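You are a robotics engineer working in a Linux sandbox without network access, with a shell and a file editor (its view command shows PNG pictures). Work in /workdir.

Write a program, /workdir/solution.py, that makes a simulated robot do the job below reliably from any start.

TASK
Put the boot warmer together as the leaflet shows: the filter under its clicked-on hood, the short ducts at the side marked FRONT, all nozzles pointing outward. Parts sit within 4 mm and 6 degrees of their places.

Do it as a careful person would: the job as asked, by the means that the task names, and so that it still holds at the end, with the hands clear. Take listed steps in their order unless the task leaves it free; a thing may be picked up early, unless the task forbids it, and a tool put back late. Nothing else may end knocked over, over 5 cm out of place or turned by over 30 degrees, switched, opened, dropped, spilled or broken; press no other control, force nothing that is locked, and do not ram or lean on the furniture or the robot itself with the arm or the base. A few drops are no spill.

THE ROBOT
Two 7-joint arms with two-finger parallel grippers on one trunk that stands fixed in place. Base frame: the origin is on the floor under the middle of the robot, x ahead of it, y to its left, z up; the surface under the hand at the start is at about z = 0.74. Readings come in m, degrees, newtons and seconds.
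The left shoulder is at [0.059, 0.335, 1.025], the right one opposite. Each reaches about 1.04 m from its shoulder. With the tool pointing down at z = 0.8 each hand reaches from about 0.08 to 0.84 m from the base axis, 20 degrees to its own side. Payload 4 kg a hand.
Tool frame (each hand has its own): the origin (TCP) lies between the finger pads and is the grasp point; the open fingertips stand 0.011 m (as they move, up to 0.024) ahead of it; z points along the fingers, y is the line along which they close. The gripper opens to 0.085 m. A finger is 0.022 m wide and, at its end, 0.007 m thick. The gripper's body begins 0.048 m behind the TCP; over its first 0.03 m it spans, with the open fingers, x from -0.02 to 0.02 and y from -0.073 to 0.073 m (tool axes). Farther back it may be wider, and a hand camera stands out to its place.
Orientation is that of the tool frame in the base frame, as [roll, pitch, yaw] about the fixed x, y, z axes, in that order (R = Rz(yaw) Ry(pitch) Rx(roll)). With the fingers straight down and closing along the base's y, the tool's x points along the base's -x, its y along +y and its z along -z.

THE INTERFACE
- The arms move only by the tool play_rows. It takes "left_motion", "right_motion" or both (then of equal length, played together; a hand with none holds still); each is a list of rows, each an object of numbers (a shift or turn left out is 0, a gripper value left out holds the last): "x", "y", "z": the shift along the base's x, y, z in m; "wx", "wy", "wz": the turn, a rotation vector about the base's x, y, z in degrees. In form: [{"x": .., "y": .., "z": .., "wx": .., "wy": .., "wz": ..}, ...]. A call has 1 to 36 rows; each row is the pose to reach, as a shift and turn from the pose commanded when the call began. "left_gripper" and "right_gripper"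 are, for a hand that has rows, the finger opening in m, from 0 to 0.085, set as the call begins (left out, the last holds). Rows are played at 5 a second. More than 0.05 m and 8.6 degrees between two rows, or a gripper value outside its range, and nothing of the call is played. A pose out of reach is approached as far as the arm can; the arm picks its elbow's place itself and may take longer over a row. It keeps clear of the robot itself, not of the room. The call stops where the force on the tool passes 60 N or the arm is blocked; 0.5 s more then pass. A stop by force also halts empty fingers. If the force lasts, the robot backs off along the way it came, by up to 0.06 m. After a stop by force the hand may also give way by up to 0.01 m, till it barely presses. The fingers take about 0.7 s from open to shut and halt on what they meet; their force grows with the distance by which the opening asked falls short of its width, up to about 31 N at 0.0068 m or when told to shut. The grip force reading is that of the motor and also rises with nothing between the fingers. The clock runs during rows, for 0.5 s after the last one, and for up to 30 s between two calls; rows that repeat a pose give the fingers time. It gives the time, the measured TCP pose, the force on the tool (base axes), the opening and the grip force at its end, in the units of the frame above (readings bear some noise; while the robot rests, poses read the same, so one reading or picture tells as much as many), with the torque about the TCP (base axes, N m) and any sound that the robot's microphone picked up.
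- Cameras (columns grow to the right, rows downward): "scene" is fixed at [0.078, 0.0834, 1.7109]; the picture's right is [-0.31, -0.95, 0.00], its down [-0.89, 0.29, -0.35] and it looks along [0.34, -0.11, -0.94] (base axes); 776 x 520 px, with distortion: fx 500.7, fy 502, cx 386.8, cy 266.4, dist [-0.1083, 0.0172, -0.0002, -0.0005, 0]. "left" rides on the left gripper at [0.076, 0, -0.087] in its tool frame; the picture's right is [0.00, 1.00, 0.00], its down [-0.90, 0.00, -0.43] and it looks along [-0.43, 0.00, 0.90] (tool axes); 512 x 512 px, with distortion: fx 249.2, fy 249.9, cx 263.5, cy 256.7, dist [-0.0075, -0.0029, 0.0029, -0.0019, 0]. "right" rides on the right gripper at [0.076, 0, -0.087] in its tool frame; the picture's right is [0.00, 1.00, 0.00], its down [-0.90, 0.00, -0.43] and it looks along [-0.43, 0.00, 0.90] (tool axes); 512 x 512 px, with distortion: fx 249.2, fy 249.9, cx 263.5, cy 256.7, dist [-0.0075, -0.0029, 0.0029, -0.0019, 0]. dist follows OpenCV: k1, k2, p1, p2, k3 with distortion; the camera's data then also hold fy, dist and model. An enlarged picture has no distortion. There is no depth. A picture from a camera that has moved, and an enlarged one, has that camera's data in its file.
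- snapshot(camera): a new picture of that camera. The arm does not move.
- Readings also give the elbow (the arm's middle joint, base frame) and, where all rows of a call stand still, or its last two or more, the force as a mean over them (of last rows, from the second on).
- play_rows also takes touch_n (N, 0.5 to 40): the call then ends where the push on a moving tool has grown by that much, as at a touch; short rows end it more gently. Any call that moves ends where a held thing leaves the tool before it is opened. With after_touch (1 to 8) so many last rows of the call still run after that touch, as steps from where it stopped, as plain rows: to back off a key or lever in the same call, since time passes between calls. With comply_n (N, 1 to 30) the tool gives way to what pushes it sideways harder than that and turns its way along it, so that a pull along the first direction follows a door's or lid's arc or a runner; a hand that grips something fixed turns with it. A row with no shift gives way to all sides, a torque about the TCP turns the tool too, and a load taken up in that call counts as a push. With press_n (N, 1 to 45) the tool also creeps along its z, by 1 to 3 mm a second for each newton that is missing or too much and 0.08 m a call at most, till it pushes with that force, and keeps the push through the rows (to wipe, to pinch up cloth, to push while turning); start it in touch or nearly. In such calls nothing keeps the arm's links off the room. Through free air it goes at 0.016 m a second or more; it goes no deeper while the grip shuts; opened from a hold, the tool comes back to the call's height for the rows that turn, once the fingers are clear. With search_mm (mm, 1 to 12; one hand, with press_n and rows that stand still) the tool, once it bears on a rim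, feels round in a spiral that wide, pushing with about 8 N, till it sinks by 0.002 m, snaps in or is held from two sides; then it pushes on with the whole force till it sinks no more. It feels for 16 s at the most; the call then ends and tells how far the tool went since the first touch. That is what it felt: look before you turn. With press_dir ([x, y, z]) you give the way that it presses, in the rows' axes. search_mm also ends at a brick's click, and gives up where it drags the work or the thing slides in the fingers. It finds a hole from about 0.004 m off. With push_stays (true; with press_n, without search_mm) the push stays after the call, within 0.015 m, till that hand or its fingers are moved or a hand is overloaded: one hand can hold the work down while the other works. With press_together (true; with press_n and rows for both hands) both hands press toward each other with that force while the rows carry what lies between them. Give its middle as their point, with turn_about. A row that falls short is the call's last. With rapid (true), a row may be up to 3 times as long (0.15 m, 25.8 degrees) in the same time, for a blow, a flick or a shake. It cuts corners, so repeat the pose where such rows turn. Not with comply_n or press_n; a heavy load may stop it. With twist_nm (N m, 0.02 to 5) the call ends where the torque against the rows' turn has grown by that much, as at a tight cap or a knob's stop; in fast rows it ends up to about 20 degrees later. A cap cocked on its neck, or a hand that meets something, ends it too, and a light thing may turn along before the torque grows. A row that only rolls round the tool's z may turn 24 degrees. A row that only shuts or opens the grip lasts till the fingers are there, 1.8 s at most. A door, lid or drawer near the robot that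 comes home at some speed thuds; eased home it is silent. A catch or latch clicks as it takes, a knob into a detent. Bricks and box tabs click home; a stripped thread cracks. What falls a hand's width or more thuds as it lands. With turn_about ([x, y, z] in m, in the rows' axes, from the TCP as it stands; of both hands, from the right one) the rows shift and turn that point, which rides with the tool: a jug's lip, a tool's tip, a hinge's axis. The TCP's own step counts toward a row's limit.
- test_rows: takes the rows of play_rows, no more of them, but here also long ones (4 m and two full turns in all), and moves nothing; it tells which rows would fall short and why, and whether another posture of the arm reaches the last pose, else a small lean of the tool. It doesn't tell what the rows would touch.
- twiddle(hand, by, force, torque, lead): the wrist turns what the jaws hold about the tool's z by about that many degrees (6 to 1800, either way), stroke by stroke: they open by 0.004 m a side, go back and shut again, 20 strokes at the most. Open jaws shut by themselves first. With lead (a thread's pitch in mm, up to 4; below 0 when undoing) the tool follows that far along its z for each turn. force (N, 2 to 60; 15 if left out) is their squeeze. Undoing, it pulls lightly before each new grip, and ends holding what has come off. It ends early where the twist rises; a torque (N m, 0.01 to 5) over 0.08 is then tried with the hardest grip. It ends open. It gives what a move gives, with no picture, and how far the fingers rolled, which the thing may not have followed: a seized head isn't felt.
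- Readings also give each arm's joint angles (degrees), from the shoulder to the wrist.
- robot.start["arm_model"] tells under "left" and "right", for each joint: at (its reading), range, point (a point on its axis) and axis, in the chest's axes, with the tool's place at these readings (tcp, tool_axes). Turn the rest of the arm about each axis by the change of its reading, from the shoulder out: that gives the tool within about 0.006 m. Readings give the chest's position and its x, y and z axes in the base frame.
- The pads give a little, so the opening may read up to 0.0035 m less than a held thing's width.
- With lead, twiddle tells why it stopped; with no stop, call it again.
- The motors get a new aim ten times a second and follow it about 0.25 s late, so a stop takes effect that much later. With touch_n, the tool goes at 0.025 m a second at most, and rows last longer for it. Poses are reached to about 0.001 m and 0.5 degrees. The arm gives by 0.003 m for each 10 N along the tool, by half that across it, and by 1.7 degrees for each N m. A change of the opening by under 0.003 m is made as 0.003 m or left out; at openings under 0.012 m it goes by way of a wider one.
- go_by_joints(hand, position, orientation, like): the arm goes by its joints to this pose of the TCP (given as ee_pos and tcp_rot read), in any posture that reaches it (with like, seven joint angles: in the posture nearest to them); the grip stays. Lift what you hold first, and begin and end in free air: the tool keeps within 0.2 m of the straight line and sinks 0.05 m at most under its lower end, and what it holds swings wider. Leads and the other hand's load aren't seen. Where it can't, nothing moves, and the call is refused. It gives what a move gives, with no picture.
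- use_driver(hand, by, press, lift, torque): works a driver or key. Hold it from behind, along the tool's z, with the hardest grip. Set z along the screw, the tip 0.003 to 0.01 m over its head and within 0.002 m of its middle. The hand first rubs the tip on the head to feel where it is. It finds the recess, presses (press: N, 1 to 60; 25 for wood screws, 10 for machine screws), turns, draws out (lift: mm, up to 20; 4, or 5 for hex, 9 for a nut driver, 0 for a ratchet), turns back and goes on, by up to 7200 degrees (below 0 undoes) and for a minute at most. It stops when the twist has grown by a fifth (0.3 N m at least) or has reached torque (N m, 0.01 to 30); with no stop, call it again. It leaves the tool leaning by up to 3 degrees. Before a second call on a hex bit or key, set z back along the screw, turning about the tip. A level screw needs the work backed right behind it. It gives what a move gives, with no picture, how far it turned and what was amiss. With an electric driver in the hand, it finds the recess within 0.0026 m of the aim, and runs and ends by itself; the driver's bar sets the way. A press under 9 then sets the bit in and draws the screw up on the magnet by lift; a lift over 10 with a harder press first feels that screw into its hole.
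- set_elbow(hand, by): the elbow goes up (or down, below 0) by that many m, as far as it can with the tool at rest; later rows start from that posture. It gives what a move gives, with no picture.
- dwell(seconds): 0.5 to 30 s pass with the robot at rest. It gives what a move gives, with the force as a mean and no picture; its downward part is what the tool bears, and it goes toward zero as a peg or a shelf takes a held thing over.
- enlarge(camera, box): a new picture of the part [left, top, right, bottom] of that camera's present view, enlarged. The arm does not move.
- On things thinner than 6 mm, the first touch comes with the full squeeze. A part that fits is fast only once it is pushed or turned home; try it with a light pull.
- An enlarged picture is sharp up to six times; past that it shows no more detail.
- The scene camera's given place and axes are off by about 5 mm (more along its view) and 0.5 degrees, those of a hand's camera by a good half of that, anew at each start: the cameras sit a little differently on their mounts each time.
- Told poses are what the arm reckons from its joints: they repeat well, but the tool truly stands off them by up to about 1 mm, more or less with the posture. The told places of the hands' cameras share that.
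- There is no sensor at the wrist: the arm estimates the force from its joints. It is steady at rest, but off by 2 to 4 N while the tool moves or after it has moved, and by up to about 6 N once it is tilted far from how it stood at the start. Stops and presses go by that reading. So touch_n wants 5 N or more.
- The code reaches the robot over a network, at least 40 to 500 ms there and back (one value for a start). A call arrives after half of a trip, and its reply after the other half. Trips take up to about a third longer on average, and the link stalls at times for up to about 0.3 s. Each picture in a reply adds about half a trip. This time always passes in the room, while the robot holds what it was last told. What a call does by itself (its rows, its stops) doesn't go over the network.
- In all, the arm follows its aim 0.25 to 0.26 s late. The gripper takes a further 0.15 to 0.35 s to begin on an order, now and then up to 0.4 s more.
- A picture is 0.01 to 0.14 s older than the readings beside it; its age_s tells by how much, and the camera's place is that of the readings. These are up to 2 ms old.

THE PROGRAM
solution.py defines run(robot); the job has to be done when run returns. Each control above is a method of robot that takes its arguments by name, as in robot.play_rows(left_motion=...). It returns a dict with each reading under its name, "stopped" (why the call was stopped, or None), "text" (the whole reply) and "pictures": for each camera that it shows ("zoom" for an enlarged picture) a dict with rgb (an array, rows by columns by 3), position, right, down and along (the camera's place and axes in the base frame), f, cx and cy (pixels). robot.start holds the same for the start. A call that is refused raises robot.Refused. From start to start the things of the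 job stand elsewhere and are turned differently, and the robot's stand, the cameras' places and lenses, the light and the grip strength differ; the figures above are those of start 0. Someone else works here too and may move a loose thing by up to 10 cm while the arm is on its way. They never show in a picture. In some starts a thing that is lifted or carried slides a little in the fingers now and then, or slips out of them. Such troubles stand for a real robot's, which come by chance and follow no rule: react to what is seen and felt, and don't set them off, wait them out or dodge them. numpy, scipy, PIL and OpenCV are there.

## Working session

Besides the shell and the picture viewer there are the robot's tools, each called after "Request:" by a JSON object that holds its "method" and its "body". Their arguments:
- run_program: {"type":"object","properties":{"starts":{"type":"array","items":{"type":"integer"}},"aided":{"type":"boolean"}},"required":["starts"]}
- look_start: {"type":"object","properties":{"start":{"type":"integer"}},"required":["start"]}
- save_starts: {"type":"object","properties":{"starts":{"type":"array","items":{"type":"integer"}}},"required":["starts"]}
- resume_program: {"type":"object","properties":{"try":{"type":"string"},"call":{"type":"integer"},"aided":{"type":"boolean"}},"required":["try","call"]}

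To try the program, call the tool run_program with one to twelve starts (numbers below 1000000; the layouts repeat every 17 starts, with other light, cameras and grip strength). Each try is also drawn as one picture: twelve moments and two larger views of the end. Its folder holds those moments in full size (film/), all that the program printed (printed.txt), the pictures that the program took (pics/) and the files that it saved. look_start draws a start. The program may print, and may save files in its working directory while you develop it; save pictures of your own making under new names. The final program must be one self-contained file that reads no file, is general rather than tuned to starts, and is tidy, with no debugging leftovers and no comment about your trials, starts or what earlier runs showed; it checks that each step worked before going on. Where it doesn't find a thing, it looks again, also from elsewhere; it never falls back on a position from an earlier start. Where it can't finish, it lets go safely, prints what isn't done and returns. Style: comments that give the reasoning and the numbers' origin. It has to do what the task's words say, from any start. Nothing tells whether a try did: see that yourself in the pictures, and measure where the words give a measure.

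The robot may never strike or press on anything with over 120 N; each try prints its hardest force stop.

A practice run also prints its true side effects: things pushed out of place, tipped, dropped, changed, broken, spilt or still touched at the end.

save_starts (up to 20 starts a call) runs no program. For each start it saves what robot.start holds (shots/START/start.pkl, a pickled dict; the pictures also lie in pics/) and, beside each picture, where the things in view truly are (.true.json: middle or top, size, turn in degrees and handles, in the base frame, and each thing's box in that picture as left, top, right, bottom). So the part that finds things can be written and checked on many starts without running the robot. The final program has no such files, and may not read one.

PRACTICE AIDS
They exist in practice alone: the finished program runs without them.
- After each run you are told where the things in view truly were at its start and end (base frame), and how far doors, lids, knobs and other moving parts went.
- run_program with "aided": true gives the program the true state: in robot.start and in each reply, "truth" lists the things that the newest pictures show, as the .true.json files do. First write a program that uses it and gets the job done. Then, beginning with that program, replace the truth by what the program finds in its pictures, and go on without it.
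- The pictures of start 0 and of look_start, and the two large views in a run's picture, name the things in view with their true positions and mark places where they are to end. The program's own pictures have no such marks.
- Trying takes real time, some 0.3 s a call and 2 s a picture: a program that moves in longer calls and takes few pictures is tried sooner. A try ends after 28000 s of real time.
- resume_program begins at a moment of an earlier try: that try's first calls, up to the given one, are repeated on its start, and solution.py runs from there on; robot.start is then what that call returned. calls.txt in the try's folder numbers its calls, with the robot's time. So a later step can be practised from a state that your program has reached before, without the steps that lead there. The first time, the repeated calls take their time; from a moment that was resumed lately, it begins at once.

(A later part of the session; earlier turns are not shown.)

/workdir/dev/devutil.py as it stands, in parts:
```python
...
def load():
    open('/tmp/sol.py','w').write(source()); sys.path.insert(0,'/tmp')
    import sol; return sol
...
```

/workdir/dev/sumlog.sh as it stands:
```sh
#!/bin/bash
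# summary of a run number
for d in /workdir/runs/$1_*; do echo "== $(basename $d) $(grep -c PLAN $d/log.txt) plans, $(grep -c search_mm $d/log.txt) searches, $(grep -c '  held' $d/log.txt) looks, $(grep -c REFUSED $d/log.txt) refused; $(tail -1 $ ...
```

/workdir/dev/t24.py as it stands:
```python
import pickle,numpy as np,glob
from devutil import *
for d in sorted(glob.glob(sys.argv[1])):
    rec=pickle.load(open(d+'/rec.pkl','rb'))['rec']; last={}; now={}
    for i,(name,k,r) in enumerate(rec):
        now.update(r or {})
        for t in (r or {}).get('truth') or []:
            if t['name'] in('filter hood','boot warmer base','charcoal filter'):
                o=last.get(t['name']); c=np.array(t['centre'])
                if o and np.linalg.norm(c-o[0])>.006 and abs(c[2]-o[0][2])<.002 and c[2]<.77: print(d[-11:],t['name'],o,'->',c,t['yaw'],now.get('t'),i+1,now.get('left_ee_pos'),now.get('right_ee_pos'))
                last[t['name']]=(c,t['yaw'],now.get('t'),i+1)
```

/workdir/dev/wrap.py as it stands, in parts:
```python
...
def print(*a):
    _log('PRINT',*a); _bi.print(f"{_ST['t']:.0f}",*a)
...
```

Request:
{"method": "run_program", "body": {"starts": [33,34,35,36,37,38,39,40,41,42], "aided": true}}

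```text
start 33: the program ran to its end; ended at 903 s after 415 calls; force stops 0; side effects: none; picture: runs/017_start33/film.png
truly, at the start (base frame, m): boot warmer base middle [0.557, 0.121, 0.768], turned -85.0 degrees; long air duct middle [0.59, 0.276, 0.8], turned 164.0 degrees; orange nozzle middle [0.378, 0.263, 0.784], turned -64.0 degrees; long air duct middle [0.527, -0.049, 0.8], turned -69.0 degrees; orange nozzle middle [0.435, -0.072, 0.784], turned -93.0 degrees; short air duct middle [0.526, 0.353, 0.773], turned -81.0 degrees; orange nozzle middle [0.372, 0.342, 0.784], turned -67.0 degrees; short air duct middle [0.617, -0.026, 0.773], turned -110.0 degrees; orange nozzle middle [0.338, -0.085, 0.784], turned -118.0 degrees; charcoal filter middle [0.398, 0.189, 0.765], turned -90.0 degrees; filter hood middle [0.315, 0.113, 0.75], turned 13.0 degrees; silver stud middle [0.359, -0.285, 0.762], turned -90.0 degrees; red heel stud middle [0.359, -0.33, 0.765], turned -90.0 degrees
truly, at the end (base frame, m): boot warmer base middle [0.556, 0.121, 0.768], turned -84.0 degrees; long air duct middle [0.605, 0.062, 0.84], turned -84.0 degrees; orange nozzle middle [0.51, 0.052, 0.874], turned -84.0 degrees; long air duct middle [0.591, 0.189, 0.84], turned 96.0 degrees; orange nozzle middle [0.616, 0.063, 0.929], turned 96.0 degrees; short air duct middle [0.521, 0.053, 0.813], turned -84.0 degrees; orange nozzle middle [0.496, 0.178, 0.874], turned -84.0 degrees; short air duct middle [0.508, 0.18, 0.813], turned 96.0 degrees; orange nozzle middle [0.603, 0.19, 0.929], turned 96.0 degrees; charcoal filter middle [0.557, 0.121, 0.787], turned -84.0 degrees; filter hood middle [0.556, 0.121, 0.807], turned 96.0 degrees;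 silver stud middle [0.359, -0.493, 0.762], turned -90.0 degrees; long stud block middle [0.359, -0.56, 0.749], turned -90.0 degrees; black riser middle [0.429, -0.77, 0.761], turned -86.0 degrees; yellow toe cleat middle [0.359, -0.375, 0.762], turned -90.0 degrees; dark side brush middle [0.549, -0.805, 0.756], turned -90.0 degrees
488 Looking again: the short duct does not sit in its place.
902 The boot warmer is put together.

start 34: the program ran to its end; ended at 845 s after 419 calls; force stops 0; side effects: none; picture: runs/017_start34/film.png
truly, at the start (base frame, m): boot warmer base middle [0.524, 0.057, 0.768], turned -173.0 degrees; long air duct middle [0.55, 0.181, 0.8], turned -88.0 degrees; orange nozzle middle [0.441, 0.187, 0.784], turned -84.0 degrees; long air duct middle [0.518, -0.12, 0.8], turned -124.0 degrees; orange nozzle middle [0.456, -0.111, 0.784], turned -176.0 degrees; short air duct middle [0.56, 0.283, 0.773], turned -102.0 degrees; orange nozzle middle [0.34, 0.197, 0.784], turned -67.0 degrees; short air duct middle [0.61, -0.128, 0.773], turned -94.0 degrees; orange nozzle middle [0.403, -0.194, 0.784], turned -104.0 degrees; charcoal filter middle [0.354, 0.127, 0.765], turned -59.0 degrees; filter hood middle [0.365, -0.034, 0.75], turned -158.0 degrees; silver stud middle [0.359, -0.335, 0.762], turned -90.0 degrees; red heel stud middle [0.359, -0.38, 0.765], turned -90.0 degrees; short stud block middle [0.359, -0.38, 0.749], turned -90.0 degrees; yellow toe cleat middle [0.359, -0.425, 0.762], turned -90.0 degrees
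truly, at the end (base frame, m): boot warmer base middle [0.524, 0.057, 0.768], turned -173.0 degrees; long air duct middle [0.466, 0.008, 0.84], turned -173.0 degrees; orange nozzle middle [0.455, 0.103, 0.874], turned -173.0 degrees; long air duct middle [0.592, 0.023, 0.84], turned -173.0 degrees; orange nozzle middle [0.582, 0.117, 0.874], turned -173.0 degrees; short air duct middle [0.456, 0.091, 0.813], turned -173.0 degrees; orange nozzle middle [0.594, 0.011, 0.929], turned 6.0 degrees; short air duct middle [0.583, 0.106, 0.813], turned 7.0 degrees; orange nozzle middle [0.467, -0.004, 0.929], turned 7.0 degrees; charcoal filter middle [0.524, 0.057, 0.787], turned 7.0 degrees; filter hood middle [0.524, 0.057, 0.807], turned -173.0 degrees; silver stud middle [0.359, -0.542, 0.762], turned -90.0 degrees; long stud block middle [0.359, -0.61, 0.749], turned -90.0 degrees; yellow toe cleat middle [0.359, -0.425, 0.762], turned -90.0 degrees; red heel stud middle [0.359, -0.38, 0.765], turned -90.0 degrees; black riser middle [0.429, -0.82, 0.761], turned -86.0 degrees
176 Looking again: the hood is not as it was thought to be.
830 Looking again: the right hand did not get through: out of reach.
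831 Looking again: the right hand did not get through: out of reach.
833 Looking again: the right hand did not get through: out of reach.
834 Looking again: the right hand did not get through: out of reach.
835 Looking again: the right hand did not get through: out of reach.
836 Looking again: the right hand did not get through: out of reach.
837 Looking again: the right hand did not get through: out of reach.
839 Looking again: the right hand did not get through: out of reach.
840 Looking again: the right hand did not get through: out of reach.
841 Looking again: the right hand did not get through: out of reach.
845 Not done: the last check

start 35: the program ran to its end; ended at 785 s after 387 calls; force stops 0; side effects: none; picture: runs/017_start35/film.png
truly, at the start (base frame, m): boot warmer base middle [0.467, 0.01, 0.768], turned -88.0 degrees; long air duct middle [0.516, 0.168, 0.8], turned -109.0 degrees; orange nozzle middle [0.407, 0.157, 0.784], turned -111.0 degrees; long air duct middle [0.581, -0.148, 0.8], turned 96.0 degrees; orange nozzle middle [0.485, -0.161, 0.784], turned -72.0 degrees; short air duct middle [0.403, 0.233, 0.773], turned -87.0 degrees; orange nozzle middle [0.305, 0.202, 0.784], turned -58.0 degrees; short air duct middle [0.537, -0.283, 0.773], turned -73.0 degrees; orange nozzle middle [0.382, -0.262, 0.784], turned -114.0 degrees; charcoal filter middle [0.285, 0.09, 0.765], turned 158.0 degrees; filter hood middle [0.279, -0.038, 0.75], turned -42.0 degrees; silver stud middle [0.309, -0.385, 0.762], turned -90.0 degrees; red heel stud middle [0.309, -0.43, 0.765], turned -90.0 degrees; short stud block middle [0.309, -0.43, 0.749], turned -90.0 degrees; boot warmer leaflet middle [0.746, -0.08,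 0.873], turned -87.0 degrees; yellow toe cleat middle [0.309, -0.475, 0.762], turned -90.0 degrees
truly, at the end (base frame, m): boot warmer base middle [0.467, 0.01, 0.768], turned -88.0 degrees; long air duct middle [0.507, 0.075, 0.84], turned -89.0 degrees; orange nozzle middle [0.412, 0.073, 0.874], turned -89.0 degrees; long air duct middle [0.511, -0.053, 0.84], turned 92.0 degrees; orange nozzle middle [0.415, -0.055, 0.874], turned -88.0 degrees; short air duct middle [0.423, 0.073, 0.813], turned -89.0 degrees; orange nozzle middle [0.519, 0.075, 0.929], turned 92.0 degrees; short air duct middle [0.427, -0.055, 0.813], turned -88.0 degrees; orange nozzle middle [0.523, -0.053, 0.929], turned 92.0 degrees; charcoal filter middle [0.467, 0.01, 0.787], turned -88.0 degrees; filter hood middle [0.467, 0.01, 0.807], turned 92.0 degrees; silver stud middle [0.309, -0.592, 0.762], turned -90.0 degrees; long stud block middle [0.309, -0.66, 0.749], turned -90.0 degrees; yellow toe cleat middle [0.309, -0.475, 0.762], turned -90.0 degrees; red heel stud middle [0.309, -0.43, 0.765], turned -90.0 degrees; short stud block middle [0.309, -0.43, 0.749], turned -90.0 degrees
784 The boot warmer is put together.

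start 36: the program ran to its end; ended at 767 s after 398 calls; force stops 0; side effects: none; picture: runs/017_start36/film.png
truly, at the start (base frame, m): boot warmer base middle [0.528, 0.06, 0.768], turned -99.0 degrees; long air duct middle [0.617, 0.21, 0.8], turned -116.0 degrees; orange nozzle middle [0.532, 0.23, 0.784], turned -99.0 degrees; long air duct middle [0.628, -0.1, 0.8], turned -110.0 degrees; orange nozzle middle [0.475, -0.092, 0.784], turned -86.0 degrees; short air duct middle [0.599, 0.31, 0.773], turned -116.0 degrees; orange nozzle middle [0.443, 0.238, 0.784], turned -78.0 degrees; short air duct middle [0.535, -0.157, 0.773], turned -53.0 degrees; orange nozzle middle [0.441, -0.228, 0.784], turned 110.0 degrees; charcoal filter middle [0.392, 0.115, 0.765], turned 131.0 degrees; filter hood middle [0.379, 0.005, 0.75], turned 18.0 degrees; boot warmer leaflet middle [0.787, 0.105, 0.873], turned -95.0 degrees; silver stud middle [0.359, -0.335, 0.762], turned -90.0 degrees; red heel stud middle [0.359, -0.38, 0.765], turned -90.0 degrees; short stud block middle [0.359, -0.38, 0.749], turned -90.0 degrees
truly, at the end (base frame, m): boot warmer base middle [0.528, 0.06, 0.768], turned -99.0 degrees; long air duct middle [0.58, 0.117, 0.84], turned -99.0 degrees; orange nozzle middle [0.591, 0.115, 0.929], turned 81.0 degrees; long air duct middle [0.56, -0.01, 0.84], turned -99.0 degrees; orange nozzle middle [0.572, -0.012, 0.929], turned 81.0 degrees; short air duct middle [0.497, 0.129, 0.813], turned -99.0 degrees; orange nozzle middle [0.466, 0.004, 0.874], turned -99.0 degrees; short air duct middle [0.477, 0.003, 0.813], turned 81.0 degrees; orange nozzle middle [0.485, 0.131, 0.874], turned -99.0 degrees;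 charcoal filter middle [0.528, 0.06, 0.787], turned 81.0 degrees; filter hood middle [0.528, 0.06, 0.807], turned 82.0 degrees; silver stud middle [0.359, -0.543, 0.762], turned -90.0 degrees; long stud block middle [0.359, -0.61, 0.749], turned -90.0 degrees; yellow toe cleat middle [0.359, -0.425, 0.762], turned -90.0 degrees; red heel stud middle [0.359, -0.38, 0.765], turned -90.0 degrees; black riser middle [0.429, -0.82, 0.761], turned -86.0 degrees
766 The boot warmer is put together.

start 37: the program ran to its end; ended at 828 s after 434 calls; force stops 0; side effects: none; picture: runs/017_start37/film.png
truly, at the start (base frame, m): boot warmer base middle [0.555, 0.026, 0.768], turned -96.0 degrees; long air duct middle [0.569, 0.202, 0.8], turned -112.0 degrees; orange nozzle middle [0.361, 0.198, 0.784], turned 119.0 degrees; long air duct middle [0.534, -0.133, 0.8], turned -115.0 degrees; orange nozzle middle [0.412, -0.134, 0.784], turned -91.0 degrees; short air duct middle [0.677, 0.286, 0.773], turned -10.0 degrees; orange nozzle middle [0.483, 0.286, 0.784], turned -88.0 degrees; short air duct middle [0.656, -0.139, 0.773], turned -83.0 degrees; orange nozzle middle [0.449, -0.232, 0.784], turned -69.0 degrees; charcoal filter middle [0.418, 0.121, 0.765], turned 43.0 degrees; filter hood middle [0.33, 0.015, 0.75], turned -76.0 degrees; silver stud middle [0.359, -0.335, 0.762], turned -90.0 degrees; red heel stud middle [0.359, -0.38, 0.765], turned -90.0 degrees; short stud block middle [0.359, -0.38, 0.749], turned -90.0 degrees; yellow toe cleat middle [0.359, -0.425, 0.762], turned -90.0 degrees; boot warmer leaflet middle [0.795, -0.027, 0.873], turned -89.0 degrees
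truly, at the end (base frame, m): boot warmer base middle [0.555, 0.026, 0.768], turned -96.0 degrees; long air duct middle [0.603, 0.085, 0.84], turned -96.0 degrees; orange nozzle middle [0.508, 0.095, 0.874], turned -96.0 degrees; long air duct middle [0.59, -0.042, 0.84], turned -96.0 degrees; orange nozzle middle [0.495, -0.032, 0.874], turned -96.0 degrees; short air duct middle [0.52, 0.094, 0.813], turned 84.0 degrees; orange nozzle middle [0.615, 0.084, 0.929], turned 84.0 degrees; short air duct middle [0.507, -0.034, 0.813], turned -96.0 degrees; orange nozzle middle [0.601, -0.043, 0.929], turned 84.0 degrees; charcoal filter middle [0.555, 0.026, 0.787], turned 84.0 degrees; filter hood middle [0.555, 0.026, 0.807], turned -96.0 degrees; silver stud middle [0.359, -0.543, 0.762], turned -90.0 degrees; long stud block middle [0.359, -0.61, 0.749], turned -90.0 degrees; yellow toe cleat middle [0.359, -0.425, 0.762], turned -90.0 degrees; red heel stud middle [0.359, -0.38, 0.765], turned -90.0 degrees; black riser middle [0.429, -0.82, 0.761], turned -86.0 degrees
180 Looking again: the hood slipped out of the fingers.
828 The boot warmer is put together.

start 38: the program ran to its end; ended at 708 s after 383 calls; force stops 0; side effects: none; picture: runs/017_start38/film.png
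truly, at the start (base frame, m): boot warmer base middle [0.548, -0.091, 0.768], turned 95.0 degrees; long air duct middle [0.575, 0.07, 0.8], turned -53.0 degrees; orange nozzle middle [0.45, 0.089, 0.784], turned 92.0 degrees; long air duct middle [0.603, -0.253, 0.8], turned -124.0 degrees; orange nozzle middle [0.422, -0.284, 0.784], turned 84.0 degrees; short air duct middle [0.541, 0.141, 0.773], turned -66.0 degrees; orange nozzle middle [0.332, 0.08, 0.784], turned -60.0 degrees; short air duct middle [0.589, -0.357, 0.773], turned 140.0 degrees; orange nozzle middle [0.318, -0.286, 0.784], turned -64.0 degrees; charcoal filter middle [0.353, 0.001, 0.765], turned -77.0 degrees; filter hood middle [0.385, -0.108, 0.75], turned -124.0 degrees; silver stud middle [0.359, -0.485, 0.762], turned -90.0 degrees; red heel stud middle [0.359, -0.53, 0.765], turned -90.0 degrees; short stud block middle [0.359, -0.53, 0.749], turned -90.0 degrees; yellow toe cleat middle [0.359, -0.575, 0.762], turned -90.0 degrees; boot warmer leaflet middle [0.769, -0.118, 0.873], turned -85.0 degrees
truly, at the end (base frame, m): boot warmer base middle [0.548, -0.091, 0.768], turned 95.0 degrees; long air duct middle [0.513, -0.158, 0.84], turned -85.0 degrees; orange nozzle middle [0.501, -0.16, 0.929], turned -84.0 degrees; long air duct middle [0.501, -0.031, 0.84], turned -85.0 degrees; orange nozzle middle [0.597, -0.022, 0.874], turned 95.0 degrees; short air duct middle [0.596, -0.151, 0.813], turned -85.0 degrees; orange nozzle middle [0.489, -0.033, 0.929], turned -85.0 degrees; short air duct middle [0.585, -0.023, 0.813], turned 95.0 degrees; orange nozzle middle [0.608, -0.149, 0.874], turned 95.0 degrees; charcoal filter middle [0.549, -0.091, 0.787], turned -84.0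 degrees; filter hood middle [0.548, -0.091, 0.807], turned -85.0 degrees; yellow toe cleat middle [0.359, -0.575, 0.762], turned -90.0 degrees; red heel stud middle [0.359, -0.53, 0.765], turned -90.0 degrees; silver stud middle [0.359, -0.692, 0.762], turned -90.0 degrees; silver stud middle [0.359, -0.485, 0.762], turned -90.0 degrees; short stud block middle [0.359, -0.53, 0.749], turned -90.0 degrees
708 The boot warmer is put together.

start 39: the program ran to its end; ended at 772 s after 413 calls; force stops 0; side effects: none; picture: runs/017_start39/film.png
truly, at the start (base frame, m): boot warmer base middle [0.64, 0.091, 0.768], turned -44.0 degrees; long air duct middle [0.595, 0.26, 0.8], turned -25.0 degrees; orange nozzle middle [0.404, 0.039, 0.784], turned -55.0 degrees; long air duct middle [0.806, -0.019, 0.8], turned -89.0 degrees; orange nozzle middle [0.648, -0.146, 0.784], turned -34.0 degrees; short air duct middle [0.421, 0.189, 0.773], turned -66.0 degrees; orange nozzle middle [0.344, 0.138, 0.784], turned -15.0 degrees; short air duct middle [0.87, -0.094, 0.773], turned 141.0 degrees; orange nozzle middle [0.743, -0.194, 0.784], turned -36.0 degrees; charcoal filter middle [0.496, -0.062, 0.765], turned 98.0 degrees; filter hood middle [0.55, -0.137, 0.75], turned -4.0 degrees; silver stud middle [0.774, -0.337, 0.762], turned -45.0 degrees
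truly, at the end (base frame, m): boot warmer base middle [0.64, 0.091, 0.768], turned -44.0 degrees; long air duct middle [0.715, 0.076, 0.84], turned -44.0 degrees; orange nozzle middle [0.724, 0.085, 0.929], turned 136.0 degrees; long air duct middle [0.624, 0.166, 0.84], turned -44.0 degrees; orange nozzle middle [0.649, 0.008, 0.874], turned -44.0 degrees; short air duct middle [0.657, 0.016, 0.813], turned -44.0 degrees; orange nozzle middle [0.632, 0.174, 0.929], turned 136.0 degrees; short air duct middle [0.566, 0.105, 0.813], turned 136.0 degrees; orange nozzle middle [0.558, 0.097, 0.874], turned -44.0 degrees; charcoal filter middle [0.641, 0.09, 0.787], turned -44.0 degrees; filter hood middle [0.64, 0.091, 0.807], turned -44.0 degrees
772 The boot warmer is put together.

start 40: the program ran to its end; ended at 892 s after 423 calls; force stops 0; side effects: none; picture: runs/017_start40/film.png
truly, at the start (base frame, m): boot warmer base middle [0.519, -0.109, 0.768], turned -86.0 degrees; long air duct middle [0.478, 0.042, 0.8], turned -130.0 degrees; orange nozzle middle [0.38, -0.007, 0.784], turned -113.0 degrees; long air duct middle [0.541, -0.26, 0.8], turned -71.0 degrees; orange nozzle middle [0.421, -0.27, 0.784], turned -77.0 degrees; short air duct middle [0.445, 0.145, 0.773], turned -21.0 degrees; orange nozzle middle [0.348, 0.13, 0.784], turned -113.0 degrees; short air duct middle [0.553, -0.385, 0.773], turned -159.0 degrees; orange nozzle middle [0.323, -0.305, 0.784], turned -121.0 degrees; charcoal filter middle [0.276, 0.047, 0.765], turned -95.0 degrees; filter hood middle [0.258, -0.117, 0.75], turned -71.0 degrees; silver stud middle [0.309, -0.485, 0.762], turned -90.0 degrees; boot warmer leaflet middle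 [0.74, -0.167, 0.873], turned -94.0 degrees; red heel stud middle [0.309, -0.53, 0.765], turned -90.0 degrees; short stud block middle [0.309, -0.53, 0.749], turned -90.0 degrees; yellow toe cleat middle [0.309, -0.575, 0.762], turned -90.0 degrees
truly, at the end (base frame, m): boot warmer base middle [0.519, -0.109, 0.768], turned -86.0 degrees; long air duct middle [0.556, -0.042, 0.84], turned -86.0 degrees; orange nozzle middle [0.578, -0.169, 0.929], turned 94.0 degrees; long air duct middle [0.566, -0.17, 0.84], turned -86.0 degrees; orange nozzle middle [0.569, -0.04, 0.929], turned 94.0 degrees; short air duct middle [0.472, -0.048, 0.813], turned -86.0 degrees; orange nozzle middle [0.471, -0.177, 0.874], turned -86.0 degrees; short air duct middle [0.482, -0.176, 0.813], turned 94.0 degrees; orange nozzle middle [0.461, -0.049, 0.874], turned -86.0 degrees; charcoal filter middle [0.52, -0.109, 0.787], turned 94.0 degrees; filter hood middle [0.519, -0.109, 0.807], turned 94.0 degrees; yellow toe cleat middle [0.309, -0.575, 0.762], turned -90.0 degrees; red heel stud middle [0.309, -0.53, 0.765], turned -90.0 degrees; silver stud middle [0.309, -0.692, 0.762], turned -90.0 degrees; silver stud middle [0.309, -0.485, 0.762], turned -90.0 degrees; short stud block middle [0.309, -0.53, 0.749], turned -90.0 degrees
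891 The boot warmer is put together.

start 41: the program ran to its end; ended at 890 s after 381 calls; force stops 0; side effects: none; picture: runs/017_start41/film.png
truly, at the start (base frame, m): boot warmer base middle [0.563, 0.115, 0.768], turned -100.0 degrees; long air duct middle [0.604, 0.272, 0.8], turned 96.0 degrees; orange nozzle middle [0.427, 0.275, 0.784], turned -79.0 degrees; long air duct middle [0.625, -0.055, 0.8], turned -102.0 degrees; orange nozzle middle [0.422, -0.032, 0.784], turned -86.0 degrees; short air duct middle [0.593, 0.338, 0.773], turned -90.0 degrees; orange nozzle middle [0.415, 0.36, 0.784], turned -100.0 degrees; short air duct middle [0.53, -0.135, 0.773], turned -82.0 degrees; orange nozzle middle [0.431, -0.136, 0.784], turned -103.0 degrees; charcoal filter middle [0.371, 0.086, 0.765], turned 103.0 degrees; filter hood middle [0.527, -0.036, 0.75], turned -79.0 degrees; silver stud middle [0.409, -0.285, 0.762], turned -90.0 degrees; red heel stud middle [0.409, -0.33, 0.765], turned -90.0 degrees; short stud block middle [0.409, -0.33, 0.749], turned -90.0 degrees; yellow toe cleat middle [0.409, -0.375, 0.762], turned -90.0 degrees
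truly, at the end (base frame, m): boot warmer base middle [0.563, 0.115, 0.768], turned -100.0 degrees; long air duct middle [0.593, 0.045, 0.84], turned 80.0 degrees; orange nozzle middle [0.521, 0.187, 0.874], turned -100.0 degrees; long air duct middle [0.615, 0.171, 0.84], turned 80.0 degrees; orange nozzle middle [0.605, 0.042, 0.929], turned 80.0 degrees; short air duct middle [0.51, 0.059, 0.813], turned -100.0 degrees; orange nozzle middle [0.499, 0.061, 0.874], turned -100.0 degrees; short air duct middle [0.533, 0.185, 0.813], turned -100.0 degrees; orange nozzle middle [0.627, 0.169, 0.929], turned 80.0 degrees; charcoal filter middle [0.563, 0.115, 0.787], turned -100.0 degrees; filter hood middle [0.563, 0.115, 0.807], turned 80.0 degrees; silver stud middle [0.409, -0.492, 0.762], turned -90.0 degrees; long stud block middle [0.409, -0.56, 0.749], turned -90.0 degrees; black riser middle [0.479, -0.77, 0.761], turned -86.0 degrees; yellow toe cleat middle [0.409, -0.375, 0.762], turned -90.0 degrees; red heel stud middle [0.409, -0.33, 0.765], turned -90.0 degrees
889 The boot warmer is put together.

start 42: the program ran to its end; ended at 808 s after 378 calls; force stops 0; side effects: none; picture: runs/017_start42/film.png
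truly, at the start (base frame, m): boot warmer base middle [0.527, -0.114, 0.768], turned -96.0 degrees; long air duct middle [0.522, 0.04, 0.8], turned -175.0 degrees; orange nozzle middle [0.364, 0.068, 0.784], turned -72.0 degrees; long air duct middle [0.569, -0.265, 0.8], turned 125.0 degrees; orange nozzle middle [0.446, -0.282, 0.784], turned -90.0 degrees; short air duct middle [0.557, 0.161, 0.773], turned -77.0 degrees; orange nozzle middle [0.343, 0.14, 0.784], turned -118.0 degrees; short air duct middle [0.594, -0.359, 0.773], turned -86.0 degrees; orange nozzle middle [0.483, -0.409, 0.784], turned -69.0 degrees; charcoal filter middle [0.329, -0.08, 0.765], turned -67.0 degrees; filter hood middle [0.363, -0.286, 0.75], turned 41.0 degrees; silver stud middle [0.359, -0.485, 0.762], turned -90.0 degrees; red heel stud middle [0.359, -0.53, 0.765], turned -90.0 degrees; short stud block middle [0.359, -0.53, 0.749], turned -90.0 degrees; yellow toe cleat middle [0.359, -0.575, 0.762], turned -90.0 degrees; boot warmer leaflet middle [0.741, -0.196, 0.873], turned -92.0 degrees
truly, at the end (base frame, m): boot warmer base middle [0.527, -0.114, 0.768], turned -96.0 degrees; long air duct middle [0.576, -0.055, 0.84], turned 84.0 degrees; orange nozzle middle [0.481, -0.045, 0.874], turned -96.0 degrees; long air duct middle [0.562, -0.182, 0.84], turned 84.0 degrees; orange nozzle middle [0.588, -0.056, 0.929], turned 84.0 degrees; short air duct middle [0.492, -0.046, 0.813], turned -96.0 degrees; orange nozzle middle [0.467, -0.172, 0.874], turned -96.0 degrees; short air duct middle [0.479, -0.173, 0.813], turned -96.0 degrees; orange nozzle middle [0.573, -0.183, 0.929], turned 83.0 degrees; charcoal filter middle [0.527, -0.114, 0.787], turned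 -96.0 degrees; filter hood middle [0.527, -0.114, 0.807], turned 84.0 degrees; yellow toe cleat middle [0.359, -0.575, 0.762], turned -90.0 degrees; red heel stud middle [0.359, -0.53, 0.765], turned -90.0 degrees; silver stud middle [0.359, -0.692, 0.762], turned -90.0 degrees; silver stud middle [0.359, -0.485, 0.762], turned -90.0 degrees; short stud block middle [0.359, -0.53, 0.749], turned -90.0 degrees
807 The boot warmer is put together.
```

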